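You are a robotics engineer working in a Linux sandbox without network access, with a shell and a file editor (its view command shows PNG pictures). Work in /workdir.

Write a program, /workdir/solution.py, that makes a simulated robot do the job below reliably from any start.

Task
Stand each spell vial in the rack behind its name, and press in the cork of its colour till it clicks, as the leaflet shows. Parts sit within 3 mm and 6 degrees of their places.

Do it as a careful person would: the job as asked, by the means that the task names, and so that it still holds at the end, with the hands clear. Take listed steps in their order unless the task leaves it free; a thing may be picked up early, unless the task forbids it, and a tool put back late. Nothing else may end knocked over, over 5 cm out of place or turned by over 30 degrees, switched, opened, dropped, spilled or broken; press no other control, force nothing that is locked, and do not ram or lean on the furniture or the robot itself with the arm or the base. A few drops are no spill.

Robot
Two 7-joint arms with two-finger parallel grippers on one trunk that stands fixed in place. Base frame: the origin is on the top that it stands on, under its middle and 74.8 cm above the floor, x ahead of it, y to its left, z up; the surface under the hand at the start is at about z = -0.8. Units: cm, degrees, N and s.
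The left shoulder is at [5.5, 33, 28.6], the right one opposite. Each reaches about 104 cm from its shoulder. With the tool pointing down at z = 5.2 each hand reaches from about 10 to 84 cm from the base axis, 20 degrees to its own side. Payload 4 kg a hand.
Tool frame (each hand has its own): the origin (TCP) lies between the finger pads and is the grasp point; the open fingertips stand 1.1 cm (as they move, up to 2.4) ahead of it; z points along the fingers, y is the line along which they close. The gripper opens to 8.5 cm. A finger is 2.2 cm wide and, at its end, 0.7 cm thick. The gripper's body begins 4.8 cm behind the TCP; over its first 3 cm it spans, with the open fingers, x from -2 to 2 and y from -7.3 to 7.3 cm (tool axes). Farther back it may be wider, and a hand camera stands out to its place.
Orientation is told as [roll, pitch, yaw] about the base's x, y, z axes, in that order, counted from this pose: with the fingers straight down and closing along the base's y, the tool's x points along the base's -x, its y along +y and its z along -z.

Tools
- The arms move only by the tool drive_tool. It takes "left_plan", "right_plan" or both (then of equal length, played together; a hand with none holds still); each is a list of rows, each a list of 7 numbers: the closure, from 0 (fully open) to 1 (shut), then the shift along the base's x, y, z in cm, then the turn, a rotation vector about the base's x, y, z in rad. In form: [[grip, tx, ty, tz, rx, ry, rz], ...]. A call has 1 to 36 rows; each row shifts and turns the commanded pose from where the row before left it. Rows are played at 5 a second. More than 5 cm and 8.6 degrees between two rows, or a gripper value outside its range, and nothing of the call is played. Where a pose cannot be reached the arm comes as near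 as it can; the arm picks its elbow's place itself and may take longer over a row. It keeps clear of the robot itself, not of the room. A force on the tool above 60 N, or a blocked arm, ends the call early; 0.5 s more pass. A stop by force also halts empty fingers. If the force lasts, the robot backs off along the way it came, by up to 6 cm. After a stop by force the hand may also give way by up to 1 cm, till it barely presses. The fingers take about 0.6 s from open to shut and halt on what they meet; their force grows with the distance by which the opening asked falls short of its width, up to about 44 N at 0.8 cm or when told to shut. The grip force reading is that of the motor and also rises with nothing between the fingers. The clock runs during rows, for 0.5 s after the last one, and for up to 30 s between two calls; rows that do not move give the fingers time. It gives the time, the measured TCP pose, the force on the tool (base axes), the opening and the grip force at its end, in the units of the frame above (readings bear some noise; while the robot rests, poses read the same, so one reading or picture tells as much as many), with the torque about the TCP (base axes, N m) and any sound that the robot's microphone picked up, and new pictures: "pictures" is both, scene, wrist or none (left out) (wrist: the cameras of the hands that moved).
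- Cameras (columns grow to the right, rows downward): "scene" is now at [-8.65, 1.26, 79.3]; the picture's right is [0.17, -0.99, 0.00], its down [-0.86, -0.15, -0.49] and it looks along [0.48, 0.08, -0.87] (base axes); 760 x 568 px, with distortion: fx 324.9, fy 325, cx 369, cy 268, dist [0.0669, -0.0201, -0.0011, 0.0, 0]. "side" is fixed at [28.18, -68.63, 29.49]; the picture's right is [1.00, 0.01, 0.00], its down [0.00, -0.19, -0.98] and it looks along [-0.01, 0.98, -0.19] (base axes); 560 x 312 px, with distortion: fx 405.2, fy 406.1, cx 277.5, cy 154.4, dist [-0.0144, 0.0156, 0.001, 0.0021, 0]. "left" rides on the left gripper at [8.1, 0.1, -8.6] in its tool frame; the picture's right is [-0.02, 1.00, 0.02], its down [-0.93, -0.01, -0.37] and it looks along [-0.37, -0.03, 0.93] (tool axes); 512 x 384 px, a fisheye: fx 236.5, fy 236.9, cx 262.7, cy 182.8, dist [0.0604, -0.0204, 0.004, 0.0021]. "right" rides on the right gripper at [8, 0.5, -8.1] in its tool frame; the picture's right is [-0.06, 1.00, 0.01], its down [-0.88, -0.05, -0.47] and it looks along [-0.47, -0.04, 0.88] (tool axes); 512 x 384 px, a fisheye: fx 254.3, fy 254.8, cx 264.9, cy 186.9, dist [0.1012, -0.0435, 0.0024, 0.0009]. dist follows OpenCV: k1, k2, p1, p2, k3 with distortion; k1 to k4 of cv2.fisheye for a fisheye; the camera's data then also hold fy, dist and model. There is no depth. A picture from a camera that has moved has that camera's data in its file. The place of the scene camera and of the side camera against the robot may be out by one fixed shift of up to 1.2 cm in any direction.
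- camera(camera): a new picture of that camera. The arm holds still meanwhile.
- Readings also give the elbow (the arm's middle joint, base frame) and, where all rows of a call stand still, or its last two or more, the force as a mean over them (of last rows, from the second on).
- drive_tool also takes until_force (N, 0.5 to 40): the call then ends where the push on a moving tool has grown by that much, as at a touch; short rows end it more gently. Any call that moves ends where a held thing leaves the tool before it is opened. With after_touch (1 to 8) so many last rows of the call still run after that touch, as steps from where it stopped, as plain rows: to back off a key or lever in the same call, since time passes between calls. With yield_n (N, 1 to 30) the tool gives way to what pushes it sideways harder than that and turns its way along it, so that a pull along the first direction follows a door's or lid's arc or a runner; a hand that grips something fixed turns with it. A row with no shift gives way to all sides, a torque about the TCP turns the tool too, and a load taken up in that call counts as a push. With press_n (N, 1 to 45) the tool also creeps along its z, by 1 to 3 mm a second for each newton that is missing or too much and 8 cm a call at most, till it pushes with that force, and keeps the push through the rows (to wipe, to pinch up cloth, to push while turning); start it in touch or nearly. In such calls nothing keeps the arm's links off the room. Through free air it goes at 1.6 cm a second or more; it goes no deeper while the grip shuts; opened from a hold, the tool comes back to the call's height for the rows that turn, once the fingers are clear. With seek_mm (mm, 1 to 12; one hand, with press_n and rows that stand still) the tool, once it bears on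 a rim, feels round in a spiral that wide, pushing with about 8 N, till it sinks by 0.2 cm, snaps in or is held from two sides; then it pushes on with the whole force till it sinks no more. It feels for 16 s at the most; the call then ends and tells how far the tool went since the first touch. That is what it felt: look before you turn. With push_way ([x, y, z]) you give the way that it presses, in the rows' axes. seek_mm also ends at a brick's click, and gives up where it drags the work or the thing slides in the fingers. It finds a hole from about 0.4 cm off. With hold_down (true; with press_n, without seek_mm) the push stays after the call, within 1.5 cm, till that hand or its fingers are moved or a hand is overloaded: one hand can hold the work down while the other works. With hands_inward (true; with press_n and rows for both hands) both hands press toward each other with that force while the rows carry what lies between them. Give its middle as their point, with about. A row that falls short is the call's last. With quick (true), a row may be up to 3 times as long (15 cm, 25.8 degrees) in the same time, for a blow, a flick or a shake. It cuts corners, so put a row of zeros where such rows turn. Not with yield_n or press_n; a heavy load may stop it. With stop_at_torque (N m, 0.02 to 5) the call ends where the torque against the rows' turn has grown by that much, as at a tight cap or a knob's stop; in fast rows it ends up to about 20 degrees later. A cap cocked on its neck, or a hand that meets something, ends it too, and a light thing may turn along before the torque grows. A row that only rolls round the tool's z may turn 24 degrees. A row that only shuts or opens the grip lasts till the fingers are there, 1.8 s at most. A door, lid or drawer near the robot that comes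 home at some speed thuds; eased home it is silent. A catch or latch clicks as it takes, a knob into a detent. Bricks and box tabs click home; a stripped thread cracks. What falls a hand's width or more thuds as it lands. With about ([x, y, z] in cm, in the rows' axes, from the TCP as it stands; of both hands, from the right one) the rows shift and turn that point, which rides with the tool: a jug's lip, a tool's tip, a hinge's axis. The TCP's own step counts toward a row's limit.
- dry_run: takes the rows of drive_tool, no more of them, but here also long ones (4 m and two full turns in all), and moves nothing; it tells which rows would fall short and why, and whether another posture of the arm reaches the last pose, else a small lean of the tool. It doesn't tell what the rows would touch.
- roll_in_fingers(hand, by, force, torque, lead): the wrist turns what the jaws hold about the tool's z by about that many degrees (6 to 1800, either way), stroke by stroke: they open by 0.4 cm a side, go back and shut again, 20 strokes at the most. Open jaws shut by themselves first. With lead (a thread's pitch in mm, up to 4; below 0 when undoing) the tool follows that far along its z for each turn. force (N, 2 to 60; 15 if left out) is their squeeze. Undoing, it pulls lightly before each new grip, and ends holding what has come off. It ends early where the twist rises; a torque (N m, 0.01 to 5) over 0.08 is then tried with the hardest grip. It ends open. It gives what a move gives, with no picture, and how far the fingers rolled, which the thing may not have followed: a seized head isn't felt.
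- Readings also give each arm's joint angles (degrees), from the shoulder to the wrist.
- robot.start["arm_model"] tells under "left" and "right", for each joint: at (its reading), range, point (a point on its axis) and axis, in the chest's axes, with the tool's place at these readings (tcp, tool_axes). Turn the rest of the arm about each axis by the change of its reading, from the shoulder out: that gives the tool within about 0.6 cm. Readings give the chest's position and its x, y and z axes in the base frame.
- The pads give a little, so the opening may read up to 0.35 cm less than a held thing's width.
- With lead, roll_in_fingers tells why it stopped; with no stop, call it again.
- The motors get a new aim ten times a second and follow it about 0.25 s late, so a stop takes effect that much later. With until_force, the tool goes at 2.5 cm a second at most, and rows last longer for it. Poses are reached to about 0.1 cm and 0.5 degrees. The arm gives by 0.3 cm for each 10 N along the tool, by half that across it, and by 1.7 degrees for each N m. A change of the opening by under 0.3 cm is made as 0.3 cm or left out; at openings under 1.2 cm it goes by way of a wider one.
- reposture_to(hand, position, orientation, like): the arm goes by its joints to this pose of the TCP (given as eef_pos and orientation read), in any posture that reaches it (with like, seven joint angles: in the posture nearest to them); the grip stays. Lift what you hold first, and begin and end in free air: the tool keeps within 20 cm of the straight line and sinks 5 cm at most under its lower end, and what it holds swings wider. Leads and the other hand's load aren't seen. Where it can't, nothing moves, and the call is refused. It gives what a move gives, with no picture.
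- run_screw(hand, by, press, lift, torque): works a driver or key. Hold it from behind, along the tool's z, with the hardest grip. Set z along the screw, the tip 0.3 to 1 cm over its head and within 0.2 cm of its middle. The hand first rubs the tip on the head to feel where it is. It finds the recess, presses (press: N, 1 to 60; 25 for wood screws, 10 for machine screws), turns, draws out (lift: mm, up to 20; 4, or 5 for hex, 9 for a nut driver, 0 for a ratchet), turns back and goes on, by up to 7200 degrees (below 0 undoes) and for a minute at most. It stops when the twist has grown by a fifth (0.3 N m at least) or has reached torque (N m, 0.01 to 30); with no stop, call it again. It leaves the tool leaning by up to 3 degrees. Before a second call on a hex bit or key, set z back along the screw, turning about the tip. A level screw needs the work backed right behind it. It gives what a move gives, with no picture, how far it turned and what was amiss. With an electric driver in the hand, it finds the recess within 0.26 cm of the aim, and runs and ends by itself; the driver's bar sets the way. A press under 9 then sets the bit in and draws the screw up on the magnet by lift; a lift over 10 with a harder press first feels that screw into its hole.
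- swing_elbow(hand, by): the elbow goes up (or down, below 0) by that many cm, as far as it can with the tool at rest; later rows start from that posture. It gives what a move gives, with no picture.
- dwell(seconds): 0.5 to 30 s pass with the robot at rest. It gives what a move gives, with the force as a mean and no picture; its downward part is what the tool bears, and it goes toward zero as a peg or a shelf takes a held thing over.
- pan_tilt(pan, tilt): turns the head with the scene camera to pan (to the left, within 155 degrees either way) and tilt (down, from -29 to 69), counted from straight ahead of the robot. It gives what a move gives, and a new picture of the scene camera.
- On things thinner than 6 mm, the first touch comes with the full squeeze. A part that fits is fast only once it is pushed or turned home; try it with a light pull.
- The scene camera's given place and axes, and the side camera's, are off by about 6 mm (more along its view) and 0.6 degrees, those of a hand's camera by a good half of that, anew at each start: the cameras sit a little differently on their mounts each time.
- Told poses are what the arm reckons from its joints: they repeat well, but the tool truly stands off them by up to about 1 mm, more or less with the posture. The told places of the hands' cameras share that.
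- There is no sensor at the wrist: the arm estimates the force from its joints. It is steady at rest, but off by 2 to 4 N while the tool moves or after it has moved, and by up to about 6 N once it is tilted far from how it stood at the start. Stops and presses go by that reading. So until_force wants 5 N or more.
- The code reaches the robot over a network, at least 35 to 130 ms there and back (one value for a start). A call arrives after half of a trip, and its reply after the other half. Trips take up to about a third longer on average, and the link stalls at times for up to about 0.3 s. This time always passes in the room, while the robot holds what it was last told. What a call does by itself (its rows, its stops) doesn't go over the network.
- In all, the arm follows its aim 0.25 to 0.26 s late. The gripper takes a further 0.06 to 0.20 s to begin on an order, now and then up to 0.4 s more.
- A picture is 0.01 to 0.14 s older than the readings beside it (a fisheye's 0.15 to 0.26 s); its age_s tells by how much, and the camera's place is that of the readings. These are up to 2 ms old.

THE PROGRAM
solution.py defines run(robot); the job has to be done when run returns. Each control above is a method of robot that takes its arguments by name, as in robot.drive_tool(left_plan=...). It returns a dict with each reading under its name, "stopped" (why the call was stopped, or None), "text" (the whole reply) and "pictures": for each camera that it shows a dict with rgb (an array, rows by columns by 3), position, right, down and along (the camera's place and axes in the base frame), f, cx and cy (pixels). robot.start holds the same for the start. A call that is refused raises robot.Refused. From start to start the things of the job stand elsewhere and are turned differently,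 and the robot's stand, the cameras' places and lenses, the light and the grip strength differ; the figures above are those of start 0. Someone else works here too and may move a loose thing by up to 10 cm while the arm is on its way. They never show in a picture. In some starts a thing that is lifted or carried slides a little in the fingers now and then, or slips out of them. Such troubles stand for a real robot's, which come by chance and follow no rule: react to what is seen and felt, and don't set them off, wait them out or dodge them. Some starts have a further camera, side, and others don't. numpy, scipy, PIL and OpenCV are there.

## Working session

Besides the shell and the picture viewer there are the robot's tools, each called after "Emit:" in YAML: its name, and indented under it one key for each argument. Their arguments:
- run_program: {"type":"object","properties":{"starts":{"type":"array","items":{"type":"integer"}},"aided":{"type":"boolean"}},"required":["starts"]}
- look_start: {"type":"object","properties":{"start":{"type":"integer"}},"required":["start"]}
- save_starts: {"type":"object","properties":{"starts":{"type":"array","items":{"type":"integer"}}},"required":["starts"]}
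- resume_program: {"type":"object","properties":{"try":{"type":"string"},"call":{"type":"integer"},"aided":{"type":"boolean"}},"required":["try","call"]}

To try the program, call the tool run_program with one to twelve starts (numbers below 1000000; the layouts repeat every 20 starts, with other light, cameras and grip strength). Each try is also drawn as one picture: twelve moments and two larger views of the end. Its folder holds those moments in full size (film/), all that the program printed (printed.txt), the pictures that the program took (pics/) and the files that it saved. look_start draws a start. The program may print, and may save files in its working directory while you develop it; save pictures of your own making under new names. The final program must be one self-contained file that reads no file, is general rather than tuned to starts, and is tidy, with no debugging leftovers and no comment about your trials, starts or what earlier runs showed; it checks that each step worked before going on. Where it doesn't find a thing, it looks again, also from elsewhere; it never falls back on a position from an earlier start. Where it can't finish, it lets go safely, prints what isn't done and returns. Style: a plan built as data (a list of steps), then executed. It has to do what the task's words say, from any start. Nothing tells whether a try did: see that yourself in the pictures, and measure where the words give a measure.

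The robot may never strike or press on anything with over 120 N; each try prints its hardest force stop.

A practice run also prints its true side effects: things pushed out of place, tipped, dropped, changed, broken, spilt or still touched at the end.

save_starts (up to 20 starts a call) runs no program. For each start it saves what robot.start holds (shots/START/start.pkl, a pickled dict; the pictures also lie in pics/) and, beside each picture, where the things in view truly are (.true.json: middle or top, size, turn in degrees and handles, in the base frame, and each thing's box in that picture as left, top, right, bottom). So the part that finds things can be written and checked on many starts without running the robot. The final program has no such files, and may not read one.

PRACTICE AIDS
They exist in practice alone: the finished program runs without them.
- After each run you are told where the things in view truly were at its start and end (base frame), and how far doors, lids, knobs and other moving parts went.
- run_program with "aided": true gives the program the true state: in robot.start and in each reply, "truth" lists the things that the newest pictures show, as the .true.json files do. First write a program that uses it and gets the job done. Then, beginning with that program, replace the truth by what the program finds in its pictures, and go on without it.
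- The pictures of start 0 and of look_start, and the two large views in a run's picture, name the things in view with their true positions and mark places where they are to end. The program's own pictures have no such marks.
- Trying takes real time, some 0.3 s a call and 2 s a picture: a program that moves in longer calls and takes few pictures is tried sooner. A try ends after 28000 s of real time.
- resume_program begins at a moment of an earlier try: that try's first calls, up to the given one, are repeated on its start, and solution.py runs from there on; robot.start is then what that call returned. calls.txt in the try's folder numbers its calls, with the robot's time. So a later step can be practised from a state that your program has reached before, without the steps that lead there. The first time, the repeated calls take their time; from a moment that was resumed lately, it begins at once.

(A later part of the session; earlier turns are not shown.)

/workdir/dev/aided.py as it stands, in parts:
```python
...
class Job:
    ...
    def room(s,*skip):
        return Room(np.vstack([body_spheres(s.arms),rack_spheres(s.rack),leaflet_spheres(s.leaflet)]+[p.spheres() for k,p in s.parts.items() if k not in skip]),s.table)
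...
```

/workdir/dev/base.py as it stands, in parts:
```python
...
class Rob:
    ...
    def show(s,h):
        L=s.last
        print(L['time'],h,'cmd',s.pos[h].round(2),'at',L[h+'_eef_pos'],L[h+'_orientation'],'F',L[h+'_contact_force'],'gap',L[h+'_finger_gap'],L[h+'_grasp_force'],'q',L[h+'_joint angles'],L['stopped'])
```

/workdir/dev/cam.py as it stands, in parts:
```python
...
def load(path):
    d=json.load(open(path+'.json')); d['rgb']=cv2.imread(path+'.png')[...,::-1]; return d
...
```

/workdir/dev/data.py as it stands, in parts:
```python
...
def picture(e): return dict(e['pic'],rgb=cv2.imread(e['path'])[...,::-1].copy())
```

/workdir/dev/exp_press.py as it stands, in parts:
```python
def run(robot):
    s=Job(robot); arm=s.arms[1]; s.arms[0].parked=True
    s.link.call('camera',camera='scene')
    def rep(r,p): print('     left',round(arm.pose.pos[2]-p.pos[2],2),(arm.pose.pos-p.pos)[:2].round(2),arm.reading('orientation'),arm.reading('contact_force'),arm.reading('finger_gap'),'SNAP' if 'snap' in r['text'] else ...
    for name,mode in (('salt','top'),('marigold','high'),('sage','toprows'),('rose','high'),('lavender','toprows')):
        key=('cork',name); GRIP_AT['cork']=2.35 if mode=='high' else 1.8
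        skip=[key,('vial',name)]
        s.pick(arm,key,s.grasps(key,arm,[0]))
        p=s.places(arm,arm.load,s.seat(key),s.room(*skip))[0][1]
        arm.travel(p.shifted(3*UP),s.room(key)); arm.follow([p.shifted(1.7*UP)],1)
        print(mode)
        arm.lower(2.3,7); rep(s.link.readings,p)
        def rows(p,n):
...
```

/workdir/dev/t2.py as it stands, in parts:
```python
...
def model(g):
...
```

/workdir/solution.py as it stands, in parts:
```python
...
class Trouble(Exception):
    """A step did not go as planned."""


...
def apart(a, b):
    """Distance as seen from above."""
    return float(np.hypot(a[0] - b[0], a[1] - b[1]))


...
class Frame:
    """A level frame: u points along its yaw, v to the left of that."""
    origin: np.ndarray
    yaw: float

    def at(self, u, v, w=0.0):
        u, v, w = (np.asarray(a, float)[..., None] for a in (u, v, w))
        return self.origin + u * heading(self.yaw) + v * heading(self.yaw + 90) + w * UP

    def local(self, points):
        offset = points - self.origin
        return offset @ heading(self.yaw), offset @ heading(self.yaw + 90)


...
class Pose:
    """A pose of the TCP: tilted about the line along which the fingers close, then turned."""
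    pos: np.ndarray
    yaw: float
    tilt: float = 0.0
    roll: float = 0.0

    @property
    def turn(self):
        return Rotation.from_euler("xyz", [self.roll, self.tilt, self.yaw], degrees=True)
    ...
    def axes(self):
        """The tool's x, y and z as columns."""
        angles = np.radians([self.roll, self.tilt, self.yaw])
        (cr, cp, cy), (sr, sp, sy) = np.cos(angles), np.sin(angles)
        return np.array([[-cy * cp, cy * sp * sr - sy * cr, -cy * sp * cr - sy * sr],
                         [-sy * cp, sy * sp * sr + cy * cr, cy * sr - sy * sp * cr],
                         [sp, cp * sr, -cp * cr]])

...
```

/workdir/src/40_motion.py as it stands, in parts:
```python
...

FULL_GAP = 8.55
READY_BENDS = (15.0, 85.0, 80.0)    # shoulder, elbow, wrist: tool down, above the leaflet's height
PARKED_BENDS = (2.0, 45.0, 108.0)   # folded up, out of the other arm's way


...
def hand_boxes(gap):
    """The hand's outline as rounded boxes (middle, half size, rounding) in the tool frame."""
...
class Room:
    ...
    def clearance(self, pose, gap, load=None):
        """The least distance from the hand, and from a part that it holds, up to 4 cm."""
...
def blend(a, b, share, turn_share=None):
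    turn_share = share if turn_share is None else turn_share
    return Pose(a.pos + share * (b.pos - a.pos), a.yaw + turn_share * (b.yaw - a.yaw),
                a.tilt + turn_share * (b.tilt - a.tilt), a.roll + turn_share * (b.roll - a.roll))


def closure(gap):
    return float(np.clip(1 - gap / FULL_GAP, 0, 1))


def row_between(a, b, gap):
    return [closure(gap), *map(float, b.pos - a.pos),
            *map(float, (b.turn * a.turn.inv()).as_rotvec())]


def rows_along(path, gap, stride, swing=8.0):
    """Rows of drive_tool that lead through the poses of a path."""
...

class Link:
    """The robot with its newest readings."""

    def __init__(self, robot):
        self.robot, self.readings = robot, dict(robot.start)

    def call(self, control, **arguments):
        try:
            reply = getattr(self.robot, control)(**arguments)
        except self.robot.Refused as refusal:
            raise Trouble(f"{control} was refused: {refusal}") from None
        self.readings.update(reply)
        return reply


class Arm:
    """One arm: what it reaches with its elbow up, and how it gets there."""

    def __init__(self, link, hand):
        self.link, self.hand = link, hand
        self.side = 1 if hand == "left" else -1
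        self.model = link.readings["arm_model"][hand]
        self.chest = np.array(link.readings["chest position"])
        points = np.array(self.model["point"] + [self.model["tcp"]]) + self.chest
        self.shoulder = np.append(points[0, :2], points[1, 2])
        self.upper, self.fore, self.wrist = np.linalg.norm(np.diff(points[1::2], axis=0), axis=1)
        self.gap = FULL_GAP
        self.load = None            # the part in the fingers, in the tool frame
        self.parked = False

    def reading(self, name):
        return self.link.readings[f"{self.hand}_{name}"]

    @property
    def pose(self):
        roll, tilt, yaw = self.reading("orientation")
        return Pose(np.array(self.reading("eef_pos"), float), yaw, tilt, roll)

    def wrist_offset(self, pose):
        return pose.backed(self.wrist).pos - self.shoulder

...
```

```bash
cd /workdir && mkdir -p old && cp -r src old/src1 && cat > src/10_head.py <<'E'
"""Stand six spell vials in their rack and press in their corks. Units: cm, degrees, N."""
import copy
import functools
import itertools
from collections import namedtuple
from contextlib import suppress
from dataclasses import dataclass, field, replace

import cv2
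import numpy as np
from scipy.optimize import least_squares, linear_sum_assignment
from scipy.spatial.transform import Rotation

# ---------------------------------------------------------------- the kit

COLOUR_OF = {"salt": "black", "ash": "white", "sage": "green",
             "rose": "red", "lavender": "purple", "marigold": "yellow"}
NAMES = list(COLOUR_OF)

Item = namedtuple("Item", "name kind")
VIALS, CORKS = ([Item(name, kind) for name in NAMES] for kind in ("vial", "cork"))

# Heights count from a part's foot. Its core is the middle of its coloured band or cap.
HEIGHT = {"vial": 7.5, "cork": 2.4}
CORE = {"vial": 5.2, "cork": 1.75}
RADIUS = {"vial": 1.25, "cork": 1.3}
SINK = {"vial": 2.6, "cork": 1.1}

# The rack's frame lies in the middle of its top: u along the holes, v from the names to the holes.
RACK_HALF, RACK_HEIGHT = (16.0, 4.25), 3.6
HOLE_U, HOLE_V, HOLE_RADIUS = np.arange(-12.5, 13, 5), 1.6, 1.3
LABEL_HALF, NAME_V, PATCH_V = 2.2, (-3.7, -2.1), (-2.0, -0.9)
LEAFLET_HALF, LEAFLET_SLOPE, LEAFLET_LEAN, LEAFLET_DEPTH = 21.0, 29.7, 28.0, 19.0


class Trouble(Exception):
    """A step did not go as planned."""


def title(item):
    return f"the {item.name if item.kind == 'vial' else COLOUR_OF[item.name]} {item.kind}"


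# ---------------------------------------------------------------- geometry

UP, LEVEL = np.eye(3)[2], np.eye(3)[:2]


def wrap(angle):
    return (angle + 180.0) % 360.0 - 180.0


def heading(yaw):
    return np.array([np.cos(np.radians(yaw)), np.sin(np.radians(yaw)), 0.0])


def bearing(vector):
    return float(np.degrees(np.arctan2(vector[1], vector[0])))


def unit(vectors):
    return vectors / (np.linalg.norm(vectors, axis=-1, keepdims=True) + 1e-12)


def angle_between(a, b):
    return float(np.degrees(np.arccos(np.clip(unit(a) @ unit(b), -1, 1))))


def apart(a, b):
    """Distance as seen from above."""
    return np.linalg.norm(a[..., :2] - b[..., :2], axis=-1)


def spread(reach, step):
    """Even steps from about -reach to reach."""
    return step * np.arange(-round(reach / step), round(reach / step) + 1)


def spheres_at(centres, radius):
    """Rows of x, y, z and radius."""
    centres = np.reshape(centres, (-1, 3))
    return np.c_[centres, np.full(len(centres), radius)]


def by_cost(options):
    """Options (cost, ...) that are possible, the cheapest first."""
    return sorted((option for option in options if option[0] < np.inf), key=lambda option: option[0])


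@dataclass
class Frame:
    """A level frame: u points along its yaw, v to the left of that."""
    origin: np.ndarray
    yaw: float

    def at(self, u, v, w=0.0):
        u, v, w = (np.asarray(a, float)[..., None] for a in (u, v, w))
        return self.origin + u * heading(self.yaw) + v * heading(self.yaw + 90) + w * UP

    def local(self, points):
        offset = points - self.origin
        return offset @ heading(self.yaw), offset @ heading(self.yaw + 90)


@dataclass
class Part:
    """Where a vial or a cork is: its core, and its axis from foot to top."""
    kind: str
    core: np.ndarray
    axis: np.ndarray = field(default_factory=UP.copy)

    def at(self, height):
        return self.core + (np.asarray(height, float)[..., None] - CORE[self.kind]) * self.axis

    @property
    def lean(self):
        """0 if it stands, 90 if it lies, 180 if it is upside down."""
        return 90 * round(angle_between(self.axis, UP) / 90)

    def spheres(self):
        heights = np.linspace(0.6, HEIGHT[self.kind] - 0.6, 7 if self.kind == "vial" else 2)
        return spheres_at(self.at(heights), RADIUS[self.kind] + 0.1)


def rest_height(kind, lean):
    """How high a part's core is above what it rests on."""
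    return {0: CORE[kind], 90: RADIUS[kind], 180: HEIGHT[kind] - CORE[kind]}[lean]


@dataclass
class Pose:
    """A pose of the TCP: tilted about the line along which the fingers close, then turned."""
    pos: np.ndarray
    yaw: float
    tilt: float = 0.0
    roll: float = 0.0

    @property
    def turn(self):
        return Rotation.from_euler("xyz", [self.roll, self.tilt, self.yaw], degrees=True)

    @property
    def axes(self):
        """The tool's x, y and z as columns."""
        angles = np.radians([self.roll, self.tilt, self.yaw])
        (cr, cp, cy), (sr, sp, sy) = np.cos(angles), np.sin(angles)
        return np.array([[-cy * cp, cy * sp * sr - sy * cr, -cy * sp * cr - sy * sr],
                         [-sy * cp, sy * sp * sr + cy * cr, cy * sr - sy * sp * cr],
                         [sp, cp * sr, -cp * cr]])

    def shifted(self, shift):
        return replace(self, pos=self.pos + shift)

    def raised(self, height):
        return self.shifted(height * UP)

    def backed(self, distance):
        return self.shifted(-distance * self.axes[:, 2])

    def to_base(self, part):
        return Part(part.kind, self.pos + self.axes @ part.core, self.axes @ part.axis)

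    def to_tool(self, part):
        return Part(part.kind, (part.core - self.pos) @ self.axes, part.axis @ self.axes)

    def bringing(self, load, place):
        """The same turn of the hand, with the core of its load at a place."""
        return self.shifted(place - self.to_base(load).core)


E
cat > src/20_camera.py <<'E'
# ---------------------------------------------------------------- pictures


@dataclass
class Camera:
    """How a camera differs from its data: shift and turn on its mount, and gains against its cast."""
    mount: np.ndarray = field(default_factory=lambda: np.zeros(6))
    gains: np.ndarray = field(default_factory=lambda: np.ones(3, np.float32))


class View:
    """A picture, and where points of the room show in it."""

    def __init__(self, picture, camera):
        self.camera, self.raw = camera, np.array(picture["rgb"], np.float32)
        self.grey = cv2.GaussianBlur(self.raw.mean(2), (0, 0), 0.6)
        self.told_place = np.array(picture["position"], float)
        self.told_turn = Rotation.from_matrix(
            np.transpose([picture["right"], picture["down"], picture["along"]]))
        self.focal = np.array([picture["f"], picture["fy"]])
        self.centre = np.array([picture["cx"], picture["cy"]])
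        self.dist, self.fisheye = np.array(picture["dist"]), picture["model"] == "fisheye"
        lit = cv2.convexHull(cv2.findNonZero(np.uint8(cv2.blur(self.grey, (5, 5)) > 30)))
        self.clear = cv2.erode(cv2.fillConvexPoly(0 * self.grey, lit, 1), np.ones((9, 9)))
        self.remount()

    def remount(self):
        shift, turn = np.split(self.camera.mount, 2)
        self.place = self.told_place + self.told_turn.apply(shift)
        self.axes = (self.told_turn * Rotation.from_rotvec(turn, degrees=True)).as_matrix()

    def project(self, points):
        x, y, z = np.moveaxis((points - self.place) @ self.axes, -1, 0)
        k = self.dist
        if self.fisheye:
            radius = np.hypot(x, y) + 1e-9
            angle = np.minimum(np.arctan2(radius, z), 1.45)
            gain = angle * np.polyval([*k[::-1], 1], angle ** 2) / radius
            return np.stack([x * gain, y * gain], -1) * self.focal + self.centre
        z = np.maximum(z, 0.6 * np.hypot(x, y))
        x, y = x / z, y / z
        square = x * x + y * y
        gain = np.polyval([k[4], k[1], k[0], 1], square) + 2 * (k[2] * y + k[3] * x)
        bent = np.stack([x * gain + k[3] * square, y * gain + k[2] * square], -1)
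        return bent * self.focal + self.centre

    def scale(self, points):
        """Pixels for each cm."""
        return self.focal[0] / np.linalg.norm(points - self.place, axis=-1)

    def hide(self, corners):
        """Mark what lies behind a convex body as not shown."""
        cv2.fillConvexPoly(self.clear, cv2.convexHull(np.int32(self.project(corners))), 0)

    def without(self, spheres):
        """The same view, less the parts where bodies made of spheres show."""
        view, centres = copy.copy(self), spheres[:, :3]
        view.clear = self.clear.copy()
        for pixel, radius in zip(self.project(centres), 1.1 * spheres[:, 3] * self.scale(centres)):
            cv2.circle(view.clear, tuple(map(int, pixel)), int(radius) + 1, 0, -1)
        return view

    def shows(self, points):
        return read(self.clear, self.project(points))

    def colours(self, points):
        return read(self.raw, self.project(points)) * self.camera.gains

    @functools.cached_property
    def oddness(self):
        """How much each pixel stands out from its wider surroundings."""
        ground = np.float32(cv2.medianBlur(np.uint8(self.raw), 81))
        return cv2.GaussianBlur(contrast(self.raw, ground), (0, 0), 2.5)


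def read(image, pixels):
    """An image's values at any array of pixel places; zero outside it."""
    flat = pixels.reshape(-1, 2).astype(np.float32)
    sheet = np.pad(flat, ((0, 1024 - len(flat) % 1024), (0, 0))).reshape(-1, 1024, 2)
    values = cv2.remap(image, sheet, None, cv2.INTER_LINEAR).reshape(-1, *image.shape[2:])
    return values[:len(flat)].reshape(pixels.shape[:-1] + image.shape[2:])


def tone(colours):
    return np.log(colours + 20)


def contrast(a, b):
    """How clearly two colours differ, from 0 to 1."""
    square = ((tone(a) - tone(b)) ** 2).sum(-1)
    return square / (square + 0.3 ** 2)


def find_edges(view, points, tangents, reach):
    """Look within a reach of model edges for steps from dark (right) to bright (left).

    Gives which were found, and for these the pixel places and the normals.
    """
    pixels = view.project(points)
    normals = unit(view.project(points + 0.01 * tangents) - pixels)[:, ::-1] * [1, -1]
    span = np.maximum(reach * view.scale(points), 2.0)
    offsets = np.linspace(-1, 1, 41)[:, None] * (span[:, None] * normals)[:, None]
    places = pixels[:, None] + offsets
    bright, dark = (read(view.grey, places + side * normals[:, None]) for side in (1, -1))
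    steps = bright - dark
    best, rows = steps.argmax(1), np.arange(len(points))
    strong = steps[rows, best] > 6 + 0.1 * dark[rows, best]
    found = strong & (best > 0) & (best < 40) & (read(view.clear, places).min(1) > 0.99)
    close = np.linalg.norm(offsets - offsets[rows, best, None], axis=2) < 1.5
    weights = np.maximum(steps - 0.7 * steps[rows, best, None], 0) * close + 1e-9
    peaks = (places * weights[..., None]).sum(1) / weights.sum(1)[:, None]
    return found, peaks[found], normals[found]


# ---------------------------------------------------------------- the rack and the leaflet


def rack_edges():
    """The edges on the rack's top as rows of u, v and the way along them, the brighter side left."""
    edges = []
    for u in HOLE_U:
        for cos, sin, _ in map(heading, range(0, 360, 20)):
            edges.append((u + HOLE_RADIUS * cos, HOLE_V + HOLE_RADIUS * sin, sin, -cos))
        for along in u + np.linspace(-1.7, 1.7, 5):
            edges += [(along, NAME_V[0], 1, 0), (along, PATCH_V[1], -1, 0)]
        for v in np.linspace(NAME_V[0] + 0.3, NAME_V[1] - 0.25, 4):
            edges += [(u + LABEL_HALF, v, 0, 1), (u - LABEL_HALF, v, 0, -1)]
    return np.array(edges)


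def rack_sketch(u, v):
    """How bright the rack and the table round it are, seen from above."""
    off = np.abs(u[..., None] - HOLE_U).min(-1)
    sketch = np.where((np.abs(u) < RACK_HALF[0]) & (np.abs(v) < RACK_HALF[1]), 0.3, 0.55)
    sketch[np.hypot(off, v - HOLE_V) < HOLE_RADIUS] = 0.1
    sketch[(off < LABEL_HALF) & (NAME_V[0] < v) & (v < PATCH_V[1])] = 0.5
    sketch[(off < LABEL_HALF) & (NAME_V[0] < v) & (v < NAME_V[1])] = 0.85
    return cv2.GaussianBlur(np.float32(sketch), (0, 0), 0.7)


def spot_rack(view, near, reach, turns, cell=0.25):
    """The best match (score, frame) of the rack's sketch within a reach of a frame."""
    def grid(margin):
        return np.meshgrid(spread(17 + margin, cell), spread(4 + margin, cell))

    def crisp(image):
        """Brings out what repeats from hole to hole."""
        return image - 0.7 * cv2.blur(image, (round(5 / cell), 1))

    sketch, area, best = crisp(rack_sketch(*grid(0))), grid(reach), (0.0, near)
    grey = (view.grey - np.median(view.grey)) * view.clear
    for turn in turns:
        frame = Frame(near.origin, near.yaw + turn)
        from_above = crisp(read(grey, view.project(frame.at(*area))))
        from_above[:, ::2] += 3     # keeps the correlation defined where the picture is blank
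        scores = cv2.matchTemplate(from_above, sketch, cv2.TM_CCOEFF_NORMED)
        _, score, _, corner = cv2.minMaxLoc(scores)
        if score > best[0]:
            best = score, Frame(frame.at(*(cell * np.array(corner) - reach)), frame.yaw)
    return best


def fit_rack(views, rack, reaches, cameras=()):
    """Fit the rack's edges; with cameras, also its height and how they sit on their mounts.

    Gives the rack's frame and, for each view, the count of edges that agree.
    """
    def unpack(values):
        for camera, mount in zip(cameras, values[5:].reshape(-1, 6)):
            camera.mount = mount.copy()
        for view in views:
            view.remount()
        return Frame(rack.origin + values[:3] * [1, 1, bool(cameras)], rack.yaw + values[3])

    def misses(values):
        points, bleed = unpack(values).at(*edges[:2]), values[4]
        return [((view.project(points[found]) - pixels) * normals).sum(1) - bleed
                for view, (found, pixels, normals) in zip(views, seen)]

    edges, values = rack_edges().T, np.concatenate([np.zeros(5)] + [c.mount for c in cameras])
    for reach in reaches:
        frame = unpack(values)
        seen = [find_edges(view, frame.at(*edges[:2]), frame.at(*edges[2:]) - frame.origin, reach)
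                for view in views]
        values = least_squares(lambda guess: np.concatenate(misses(guess) + [0.3 * guess]), values,
                               loss="cauchy", f_scale=2.5 * reach, max_nfev=30).x
    return unpack(values), [int((np.abs(miss) < 0.8).sum()) for miss in misses(values)]


def rack_spheres(rack):
    top = rack.at(*np.meshgrid(np.linspace(-15.5, 15.5, 32), np.linspace(-3.75, 3.75, 7)), -0.55)
    sides = rack.at(*np.meshgrid(np.linspace(-14.5, 14.5, 20), [-2.7, 0, 2.7]), -2.2)
    return np.vstack([spheres_at(top, 0.7), spheres_at(sides, 1.6)])


def leaflet_points(leaflet, across, along):
    """Points on the leaflet's face, whose frame lies in the middle of its lower edge."""
    lean = np.radians(LEAFLET_LEAN)
    return leaflet.at(across, along * np.sin(lean), along * np.cos(lean))


def leaflet_spheres(leaflet):
    grid = np.meshgrid(np.linspace(-LEAFLET_HALF, LEAFLET_HALF, 22), np.linspace(0, LEAFLET_SLOPE, 15))
    return spheres_at(leaflet_points(leaflet, *grid), 1.2)


def spot_leaflet(views, near, reach, turns, cell):
    """The best match (score, frame) of the leaflet's white border within a reach of a frame."""
    def border(inset):
        across, along = np.linspace(-19, 19, 14), np.linspace(2, LEAFLET_SLOPE - 2, 10)
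        return np.transpose([*itertools.product(across, (inset, LEAFLET_SLOPE - inset)),
                             *itertools.product((inset - LEAFLET_HALF, LEAFLET_HALF - inset), along)])

    origins = near.at(*np.meshgrid(spread(reach, cell), spread(reach, cell))).reshape(-1, 1, 3)
    best = 0.0, near
    for turn in turns:
        frames, scores = Frame(origins, near.yaw + turn), 0
        inside, outside = (leaflet_points(frames, *border(inset)) for inset in (0.5, -0.6))
        for view in views:
            step = view.colours(inside).min(-1) - view.colours(outside).min(-1)
            votes = np.tanh(step / 50) * view.shows(inside) * view.shows(outside)
            scores = scores + votes.mean(1) / len(views)
        if scores.max() > best[0]:
            best = scores.max(), Frame(origins[scores.argmax(), 0], frames.yaw)
    return best


E
cat > src/30_parts.py <<'E'
# ---------------------------------------------------------------- vials and corks in pictures

# Each surface's colour in shade, in plain light and in strong light, with the rack as grey.
SHADES = {
    "black": [(20, 17, 14), (52, 46, 41), (105, 98, 94)],
    "white": [(120, 110, 94), (200, 190, 172), (252, 252, 252)],
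    "green": [(22, 48, 20), (48, 112, 52), (112, 210, 119)],
    "red": [(80, 20, 18), (175, 42, 42), (245, 94, 105)],
    "purple": [(48, 24, 48), (105, 50, 120), (184, 105, 231)],
    "yellow": [(105, 76, 14), (215, 180, 40), (255, 250, 160)],
    "salt": [(38, 35, 34), (66, 60, 55), (100, 94, 88)],
    "ash": [(86, 76, 66), (140, 134, 120), (217, 214, 206)],
    "sage": [(56, 60, 36), (90, 94, 66), (135, 145, 105)],
    "rose": [(88, 52, 46), (140, 70, 74), (205, 82, 92)],
    "lavender": [(68, 57, 64), (102, 88, 112), (165, 145, 190)],
    "marigold": [(105, 70, 40), (180, 125, 55), (255, 200, 90)],
    "ring": [(45, 42, 38), (85, 76, 66), (135, 118, 98)],
    "paper": [(120, 100, 74), (190, 168, 130), (252, 248, 225)],
    "plug": [(90, 58, 34), (180, 125, 75), (245, 205, 150)],
}
FAIR_SCORE = {"vial": 0.5, "cork": 0.72}    # what a part in plain sight scores before scaling


@functools.cache
def likeness_table(surface):
    """How much each colour (in steps of 4) looks like a surface, from 0 to 1."""
    dark, plain, bright = SHADES[surface]
    levels = np.arange(2, 256, 4, dtype=np.float32)
    tones, least = tone(np.stack(np.meshgrid(levels, levels, levels, indexing="ij"), -1)), np.inf
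    for shade in tone(np.r_[np.linspace(dark, plain, 5), np.linspace(plain, bright, 5)[1:]]):
        off, leeway = tones - shade, 0.045 + 0.2 * shade.std()
        least = np.minimum(least, off.var(-1) / leeway ** 2 + off.mean(-1) ** 2 / 0.25 ** 2)
    return np.exp(-least / 2)


def likeness(colours, surface, name):
    table = likeness_table({"colour": COLOUR_OF[name], "powder": name}.get(surface, surface))
    return table[tuple(np.moveaxis(np.minimum(colours, 255).astype(np.uint8) // 4, -1, 0))]


@functools.cache
def outline(kind):
    """A part's edges as seen from any side, grouped by the surface that they bound.

    Each row holds height, radius, the place round the axis (0 faces the eye, 1 is the flank,
    2 the back), the way into the surface (up, outward), the surface's depth, and how much the
    edge counts: always, when seen from above, and when seen from the side.
    """
    def arc(height, radius, places, way, depth, counts):
        return [(height, radius, place, *way, depth, *counts) for place in places]

    def flanks(heights, radius, counts):
        return [row for h in heights for row in arc(h, radius, (-1, 1), (0, -1), 0.5, counts)]

    front, back, side = np.linspace(-0.7, 0.7, 5), np.linspace(1.1, 2.9, 9), (-0.6, 0, 2.5)
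    if kind == "vial":
        edges = {"ring": arc(5.57, 1.24, back, (-1, -1), 0.1, (0, 3, 0)),
                 "powder": arc(5.55, 0.93, np.linspace(0, 3.5, 8), (0, -1), 0.5, (-0.5, 2, 0))
                 + flanks((0.8, 1.5, 2.1), 0.92, (-0.8, 0, 2)),
                 "colour": arc(5.55, 1.24, front, (-1, 0), 0.35, side)
                 + arc(4.8, 1.24, front[::2], (1, 0), 0.35, side) + flanks([5.2], 1.24, side),
                 "paper": arc(2.9, 1.24, front, (1, 0), 0.4, side) + flanks((3.2, 4.4), 1.24, side)}
    else:
        edges = {"colour": arc(2.15, 1.25, back, (-1, -1), 0.5, (-0.3, 4, 0))
                 + arc(2.3, 1.1, front, (-1, 0), 0.5, (1.3, -4, 0))
                 + arc(1.1, 1.27, back - 2, (1, -1), 0.5, (1, 5, 0))
                 + arc(1.1, 1.27, back, (1, -1), 0.2, (-1.5, -4, 0)) + flanks([1.7], 1.3, side),
                 "plug": arc(0, 0.8, back[::2], (1, -1), 0.5, (0, -5, 0))
                 + flanks((0.3, 0.7), 0.87, (-0.5, -1.5, 1.5))}
    return {surface: np.array(rows) for surface, rows in edges.items()}


def probes(eye, feet, axes, edges, step):
    """For each pose and edge: a point just inside, one just outside, and the edge's weight."""
    height, radius, place, up, outward, depth, always, above, aside = edges.T[..., None]
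    axes = axes[:, None]
    centres = feet[:, None] + height * axes
    sight = unit(eye - centres)
    steep = (sight * axes).sum(-1, keepdims=True)
    flat, toward = np.sqrt(1.000001 - steep ** 2), unit(sight - steep * axes)
    off_axis = flat * np.linalg.norm(eye - centres, axis=-1, keepdims=True)
    angle = place * np.pi / 2
    angle = angle - np.arcsin(np.minimum(radius / off_axis, 0.8)) * np.sin(angle)
    radial = np.cos(angle) * toward + np.sin(angle) * np.cross(axes, toward)
    points, inward = centres + radius * radial, unit(up * axes + outward * radial)
    stretch = step / np.sqrt(np.maximum(1 - (inward * sight).sum(-1, keepdims=True) ** 2, 0.06))
    return (points + np.minimum(stretch, depth) * inward, points - stretch * inward,
            np.clip(always + above * steep + aside * flat, 0, 1)[..., 0])


def pooled(verdicts):
    """The mean of several pictures' (scores, say); a score that is barely backed counts less."""
    return sum(score * say for score, say in verdicts) / np.hypot(sum(say for _, say in verdicts), 4.0)


def rate(views, kind, names, cores, axes, step=0.25):
    """How well pictures bear out poses of a part, for each name and pose: about 1 for a true one."""
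    verdicts = []
    for view in views:
        total, seen, whole = 0, 1e-6, 0
        probe_step = max(step, 1.3 / view.scale(cores).max())
        for surface, edges in outline(kind).items():
            inner, outer, weights = probes(view.place, cores - CORE[kind] * axes, axes, edges, probe_step)
            inside, shown = view.colours(inner), weights * view.shows(inner)
            votes = contrast(inside, view.colours(outer)) * [likeness(inside, surface, n) for n in names]
            total = total + np.sqrt(shown.sum(-1) * (shown * votes).sum(-1))
            seen, whole = seen + shown.sum(-1), whole + weights.sum(-1)
        verdicts.append(((total / seen) ** 2, view.scale(cores) * np.clip(2 * seen / whole - 1, 0, 1)))
    return pooled(verdicts) / FAIR_SCORE[kind]


def ratings(views, part):
    return dict(zip(NAMES, rate(views, part.kind, NAMES, part.core[None], part.axis[None])[:, 0]))


def belief(views, part, name):
    """A part's rating under a name, or 0 if another name fits clearly better."""
    scores = ratings(views, part)
    return scores[name] * (scores[name] > 0.8 * max(scores.values()))


def all_pairs(cores, axes):
    return np.repeat(cores, len(axes), 0), np.tile(axes, (len(cores), 1))


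def refine(views, part, name, reach, ways=LEVEL):
    """Shift a part along some ways to where it fits best; one that lies is also turned."""
    for step in (0.3, 0.1, 0.03):
        shifts = np.array(list(itertools.product(spread(reach, step), repeat=len(ways)))) @ ways
        turns = np.outer(spread(50 * step * (part.lean == 90), 25 * step), UP)
        axes = Rotation.from_rotvec(turns, degrees=True).apply(part.axis)
        cores, axes = all_pairs(part.core + shifts, axes)
        scores = rate(views, part.kind, [name], cores, axes, step)[0]
        weights = np.maximum(scores - 0.93 * scores.max(), 0) + 1e-9
        weights *= np.linalg.norm(cores - cores[scores.argmax()], axis=1) < 3.5 * step
        part, reach = Part(part.kind, weights @ cores / weights.sum(), unit(weights @ axes)), 1.4 * step
    return part


def sightings(views, kind, names, spots, lean):
    """Parts that may rest on some of the spots, with a given lean, as the pictures show them."""
    cores = spots + rest_height(kind, lean) * UP
    promise = []
    for view in views:
        colours = view.colours(cores)
        like = np.max([likeness(colours, s, n) for s in outline(kind) for n in names], axis=0)
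        promise.append((read(view.oddness, view.project(cores)) * (0.3 + like),
                        view.scale(cores) * view.shows(cores)))
    axes = [heading(yaw) for yaw in range(0, 360, 15)] if lean == 90 else [UP * np.cos(np.radians(lean))]
    cores, axes = all_pairs(cores[np.argsort(-pooled(promise))[:700 if lean == 90 else 3000]], axes)
    scores, found = rate(views, kind, names, cores, axes, 0.3), []
    while scores.max(initial=0) > 0.3 and len(found) < len(names) + 3:
        name, best = np.unravel_index(scores.argmax(), scores.shape)
        found.append(refine(views, Part(kind, cores[best], axes[best]), names[name], 0.3))
        scores[:, apart(cores, cores[best]) < 2] = 0
    return found


E
python3 - <<'E'
s=open('/workdir/src/40_motion.py').read()
s=s.replace('''FULL_GAP = 8.55
READY_BENDS = (15.0, 85.0, 80.0)    # shoulder, elbow, wrist: tool down, above the leaflet's height
PARKED_BENDS = (2.0, 45.0, 108.0)   # folded up, out of the other arm's way
''','''FULL_GAP, PICK_GAP, RELEASE_GAP = 8.55, 4.6, 3.8
TOUCH_FORCE = 7

# Bends of shoulder, elbow and wrist.
READY_BENDS = (15.0, 85.0, 80.0)    # tool down, higher than the leaflet
TUCKED_BENDS = (0.0, 85.0, 108.0)   # drawn in toward the shoulder
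PARKED_BENDS = (0.0, 12.0, 110.0)   # above all that the other arm sweeps
PARKED_INWARD = 40.0
''')
i=s.index('class Link:')
s=s[:i]+'''class Link:
    """The robot, its newest readings and the count of clicks that it has heard."""

    def __init__(self, robot):
        self.robot, self.readings, self.clicks = robot, dict(robot.start), 0

    def call(self, control, **arguments):
        try:
            reply = getattr(self.robot, control)(**arguments)
        except self.robot.Refused as refusal:
            raise Trouble(f"{control} was refused: {refusal}") from None
        self.readings.update(reply)
        self.clicks += any(line.startswith("heard") and ("snap" in line or "click" in line)
                           for line in reply["text"].splitlines())
        return reply


class Arm:
    """One arm: what it reaches with its elbow up, and how it gets there."""

    def __init__(self, link, hand):
        self.link, self.hand, self.camera = link, hand, Camera()
        self.side = 1 if hand == "left" else -1
        self.model = link.readings["arm_model"][hand]
        self.chest = np.array(link.readings["chest position"])
        points = np.vstack([self.model["point"], self.model["tcp"]]) + self.chest
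        self.shoulder = np.append(points[0, :2], points[1, 2])
        self.upper, self.fore, self.wrist = np.linalg.norm(np.diff(points[1::2], axis=0), axis=1)
        self.gap = FULL_GAP         # the opening asked for
        self.load = None            # the part in the fingers, in the tool frame
        self.parked = False

    def reading(self, name):
        return self.link.readings[f"{self.hand}_{name}"]

    @property
    def pose(self):
        roll, tilt, yaw = self.reading("orientation")
        return Pose(np.array(self.reading("eef_pos"), float), yaw, tilt, roll)

    def grips(self, kind):
        return abs(self.reading("finger_gap") - 2 * RADIUS[kind]) < 0.4

    # -- reach

    def wrist_offset(self, pose):
        return pose.backed(self.wrist).pos - self.shoulder

    def twist(self, pose):
        """The last joint's turn from its stop, 0 to 360 degrees."""
        return (pose.yaw - bearing(self.wrist_offset(pose))) % 360

    def reach_limits(self, height):
        """How near and how far out the wrist may be at a height above the shoulder."""
        def leg(length, rise):
            return np.sqrt(max(length ** 2 - rise ** 2, 0))

        return max(20, leg(28.2, height), leg(self.fore, self.upper - height) - 3), leg(72, height)

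    def strain(self, *poses):
        """How awkward the worst of some poses is for the arm: 0 if easy, infinite if out of reach."""
        worst = 0.0
        for pose in poses:
            offset = self.wrist_offset(pose)
            span, out = np.linalg.norm(offset), np.hypot(offset[0], offset[1])
            near, far = self.reach_limits(offset[2])
            if not near < out < far:
                return np.inf
            rise = np.arctan2(offset[2], out) + np.arccos(
                (self.upper ** 2 + span ** 2 - self.fore ** 2) / (2 * self.upper * span))
            elbow = self.upper * (np.cos(rise) * heading(bearing(offset)) + np.sin(rise) * UP)
            bend, slack = angle_between(offset - elbow, pose.axes[:, 2]), abs(wrap(self.twist(pose)))
            if bend > 110 or slack < 12:
                return np.inf
            worst = max(worst, max(33 - span, span - 68, 0) / 4 + max(22 - bend, bend - 100, 0) / 12
                        + max(35 - slack, 0) / 20)
        return worst

    def in_reach(self, pose):
        """The pose, moved in or out if it lies too far from the shoulder or too near it."""
        offset = self.wrist_offset(pose)
        (near, far), out = self.reach_limits(offset[2]), np.hypot(offset[0], offset[1])
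        return pose.shifted((np.clip(out, near + 0.8, far - 0.8) - out) * heading(bearing(offset)))

    def route(self, start, goal, room, gap, load=None):
        """The lowest clear path, up, across and down, to a goal; None if there is none."""
        swept = wrap(bearing(self.wrist_offset(goal)) - bearing(self.wrist_offset(start)))
        goal = replace(goal, yaw=start.yaw + swept + self.twist(goal) - self.twist(start))
        gap = gap if load is None else 2 * RADIUS[load.kind]
        ends = [room.clearance(pose, gap, load) for pose in (start, goal)]
        turn = max(abs(goal.yaw - start.yaw), abs(goal.tilt - start.tilt))

        def is_clear(pose):
            """Little room is accepted only near the ends of the path."""
            needed = [end - 0.5 + apart(pose.pos, near.pos) / 3 for end, near in zip(ends, (start, goal))]
            return self.strain(pose) < np.inf and room.clearance(pose, gap, load) >= min(2.2, *needed)

        for lift in (0, 1.5, 3, 5, 7, 10, 14, 19, 25):
            level = max(start.pos[2], goal.pos[2]) + lift
            a, b = (pose.raised(level - pose.pos[2]) for pose in (start, goal))
            if min(room.clearance(pose, gap, load) for pose in (a, b)) < min(0.3, *ends) - 0.1:
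                break
            for corners in ([], [(0.5, 0), (0.5, 1)], [(0, 1)], [(1, 0)]):
                corners, path = np.array([(0, 0), *corners, (1, 1)], float), [self.in_reach(a)]
                for c, d in zip(corners, corners[1:]):
                    count = int(max((d - c) * (apart(a.pos, b.pos) / 3.4, turn / 7.4))) + 1
                    path += [self.in_reach(blend(a, b, *s)) for s in np.linspace(c, d, count + 1)[1:]]
                if all(map(is_clear, path)):
                    return path + [goal]
        return None

    def can_follow(self, path):
        """Ask the robot whether the arm gets along a path."""
        path = [self.pose] + path
        keep = np.unique(np.linspace(0, len(path) - 1, 36).round().astype(int))
        rows = [row_between(path[i], path[j], self.gap) for i, j in zip(keep, keep[1:])]
        rows = rows[:np.searchsorted(np.cumsum([np.linalg.norm(row[4:]) for row in rows]), 12.0)]
        return "fall short" not in self.link.call("dry_run", **{f"{self.hand}_plan": rows})["text"]

    # -- moves

    def still(self, count):
        return [[closure(self.gap)] + [0.0] * 6 for _ in range(count)]

    def play(self, rows, pictures="none", **options):
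        """Play rows till they end or are stopped."""
        while True:
            plan, rows = {f"{self.hand}_plan": rows[:36]}, rows[36:]
            reply = self.link.call("drive_tool", **plan, pictures="none" if rows else pictures, **options)
            if reply["stopped"] or not rows:
                return reply

    def drive(self, path, stride=3.6, rest=0, **options):
        return self.play(rows_along([self.pose] + path, self.gap, stride) + self.still(rest), **options)

    def follow(self, path, **options):
        """Move through poses, and make sure that the hand arrived."""
        reply = self.drive(path, **options)
        if reply["stopped"]:
            raise Trouble(f"the {self.hand} arm was {reply['stopped']}")
        miss = self.pose.turn * path[-1].turn.inv()
        if np.linalg.norm(self.pose.pos - path[-1].pos) > 0.8 or np.degrees(miss.magnitude()) > 3:
            raise Trouble(f"the {self.hand} arm fell short of its goal")
        return reply

    def look_from(self, path, **options):
        """Follow a path and take a picture, once the hand is at rest at its end."""
        reply = self.follow(path, rest=3, pictures="wrist", **options)
        view, pose = View(reply["pictures"][self.hand], self.camera), self.pose
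        corners = np.array(list(itertools.product((-1, 1), repeat=3)))
        middles, halves, _ = hand_boxes(self.reading("finger_gap"))
        for middle, half in zip(middles, halves):
            if middle[2] > -5:
                view.hide(pose.pos + (middle + corners * half) @ pose.axes.T)
        return view

    def way_to(self, goal, room):
        path = self.route(self.pose, goal, room, self.gap, self.load)
        if path is None:
            raise Trouble(f"the {self.hand} arm has no clear way to its goal")
        return path

    def touch(self, path):
        """Go slowly along a path till something is touched; tells whether it was."""
        return bool(self.drive(path, stride=0.3, until_force=TOUCH_FORCE)["stopped"])

    def set_gap(self, gap):
        self.gap = gap
        self.play(self.still(2))

    def fold(self, azimuth, bends):
        """Go by the joints to an elbow-up posture in the upright plane of an azimuth."""
        joints = [float(-self.side * azimuth), bends[0], 0.0, bends[1], 0.0, bends[2], 130.0]
        place = np.array(self.model["tcp"])
        axes = Rotation.from_matrix(np.transpose(self.model["tool_axes"]) * [-1, 1, -1])
        for k in reversed(range(7)):
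            point, axis = np.array(self.model["point"][k]), unit(np.array(self.model["axis"][k]))
            turn = Rotation.from_rotvec(axis * (joints[k] - self.model["at"][k]), degrees=True)
            place, axes = point + turn.apply(place - point), turn * axes
        reply = self.link.call("reposture_to", hand=self.hand, position=(place + self.chest).tolist(),
                               orientation=axes.as_euler("xyz", degrees=True).tolist(), like=joints)
        if reply["stopped"]:
            raise Trouble(f"the {self.hand} arm was {reply['stopped']}")
        self.parked = bends == PARKED_BENDS

    def park(self):
        """Rise clear of the work and fold up."""
        if self.parked:
            return
        if self.pose.pos[2] < 28:
            offset = self.wrist_offset(self.pose)
            inward = min(58 - np.hypot(offset[0], offset[1]), 0) * heading(bearing(offset))
            self.drive([self.in_reach(self.pose.raised(30 - self.pose.pos[2]).shifted(inward))])
        for bends in (TUCKED_BENDS, PARKED_BENDS):
            self.fold(-self.side * PARKED_INWARD, bends)


def body_spheres(arms):
    """The columns of both arms and the head's mast, with the margin that the robot keeps."""
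    columns = [(*arm.shoulder[:2], z, 5.8 if z < 20 else 7.5) for arm in arms for z in range(0, 60, 3)]
    foot = [(0, 0, 0, 6.5), (0, 0, 3, 6.3)] + [(x, y, 9, 1.9) for x in (0, 2, 4, 6) for y in (-1.3, 1.3)]
    mast = [(-0.25 * (z - 10), 0, z, 3.5) for z in range(10, 60, 3)]
    return np.array(columns + foot + mast, float)


'''
open('/workdir/src/40_motion.py','w').write(s)
E
grep -h "left [-0-9]" runs/008*/printed.txt | awk '{print $2}' | sort -n | tr '\n' ' '; grep -h "since the first" runs/008*/printed.txt | cut -c1-220
```

```text
-0.12 -0.1 -0.08 -0.08 -0.08 -0.07 -0.05 -0.05 -0.04 -0.04 -0.04 -0.03 -0.03 -0.03 -0.02 -0.02 -0.02 -0.01 -0.01 -0.01 -0.01 'ash') 'ash') 'ash') 'lavender') 'lavender') 'lavender') 'lavender') 'lavender') 'lavender') 'lavender') 'lavender') 'lavender') 'marigold') 'marigold') 'marigold') 'marigold') 'marigold') 'marigold') 'marigold') 'marigold') 'marigold') 'marigold') 'marigold') 'rose') 'rose') 'rose') 'rose') 'rose') 'rose') 'rose') 'sage') 'sage') 'sage') 'sage') 'sage') 'sage') 'salt') 'salt') 'salt') 0.01 0.02 0.02 0.02 0.03 0.03 0.03 0.03 0.03 0.04 0.04 0.05 0.06 0.06 0.08 0.08 0.09 0.09 0.1 0.1 0.11 0.11 0.11 0.12 0.12 0.13 0.14 0.14 0.14 0.14 0.14 0.14 0.15 0.15 0.16 0.16 0.16 0.16 0.17 0.17 0.17 0.18 0.19 0.21 0.23 2.36 2.41 2.44 2.48     225.7 drive_tool ('insert', ('vial', 'marigold')) ['the right tool went since the first touch: [-0.17, -0.02, 0.02]', 'stopped in row 3 (right hand): it sank and bears again, or is held from two sides; the commanded 
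    90.1 drive_tool ('insert', ('vial', 'ash')) ['the left tool went since the first touch: [-0.16, 0.19, 0.03]', 'stopped in row 3 (left hand): it sank and bears again, or is held from two sides; the commanded pose is n
    214.3 drive_tool ('insert', ('vial', 'marigold')) ['the left tool went since the first touch: [0.06, 0.05, -2.48]', 'stopped in row 3 (left hand): it sank and bears again, or is held from two sides; the commanded pos
    96.5 drive_tool ('insert', ('vial', 'salt')) ['the right tool went since the first touch: [0.04, -0.32, -2.55]', 'stopped in row 3 (right hand): it sank and bears again, or is held from two sides; the commanded pose 
```

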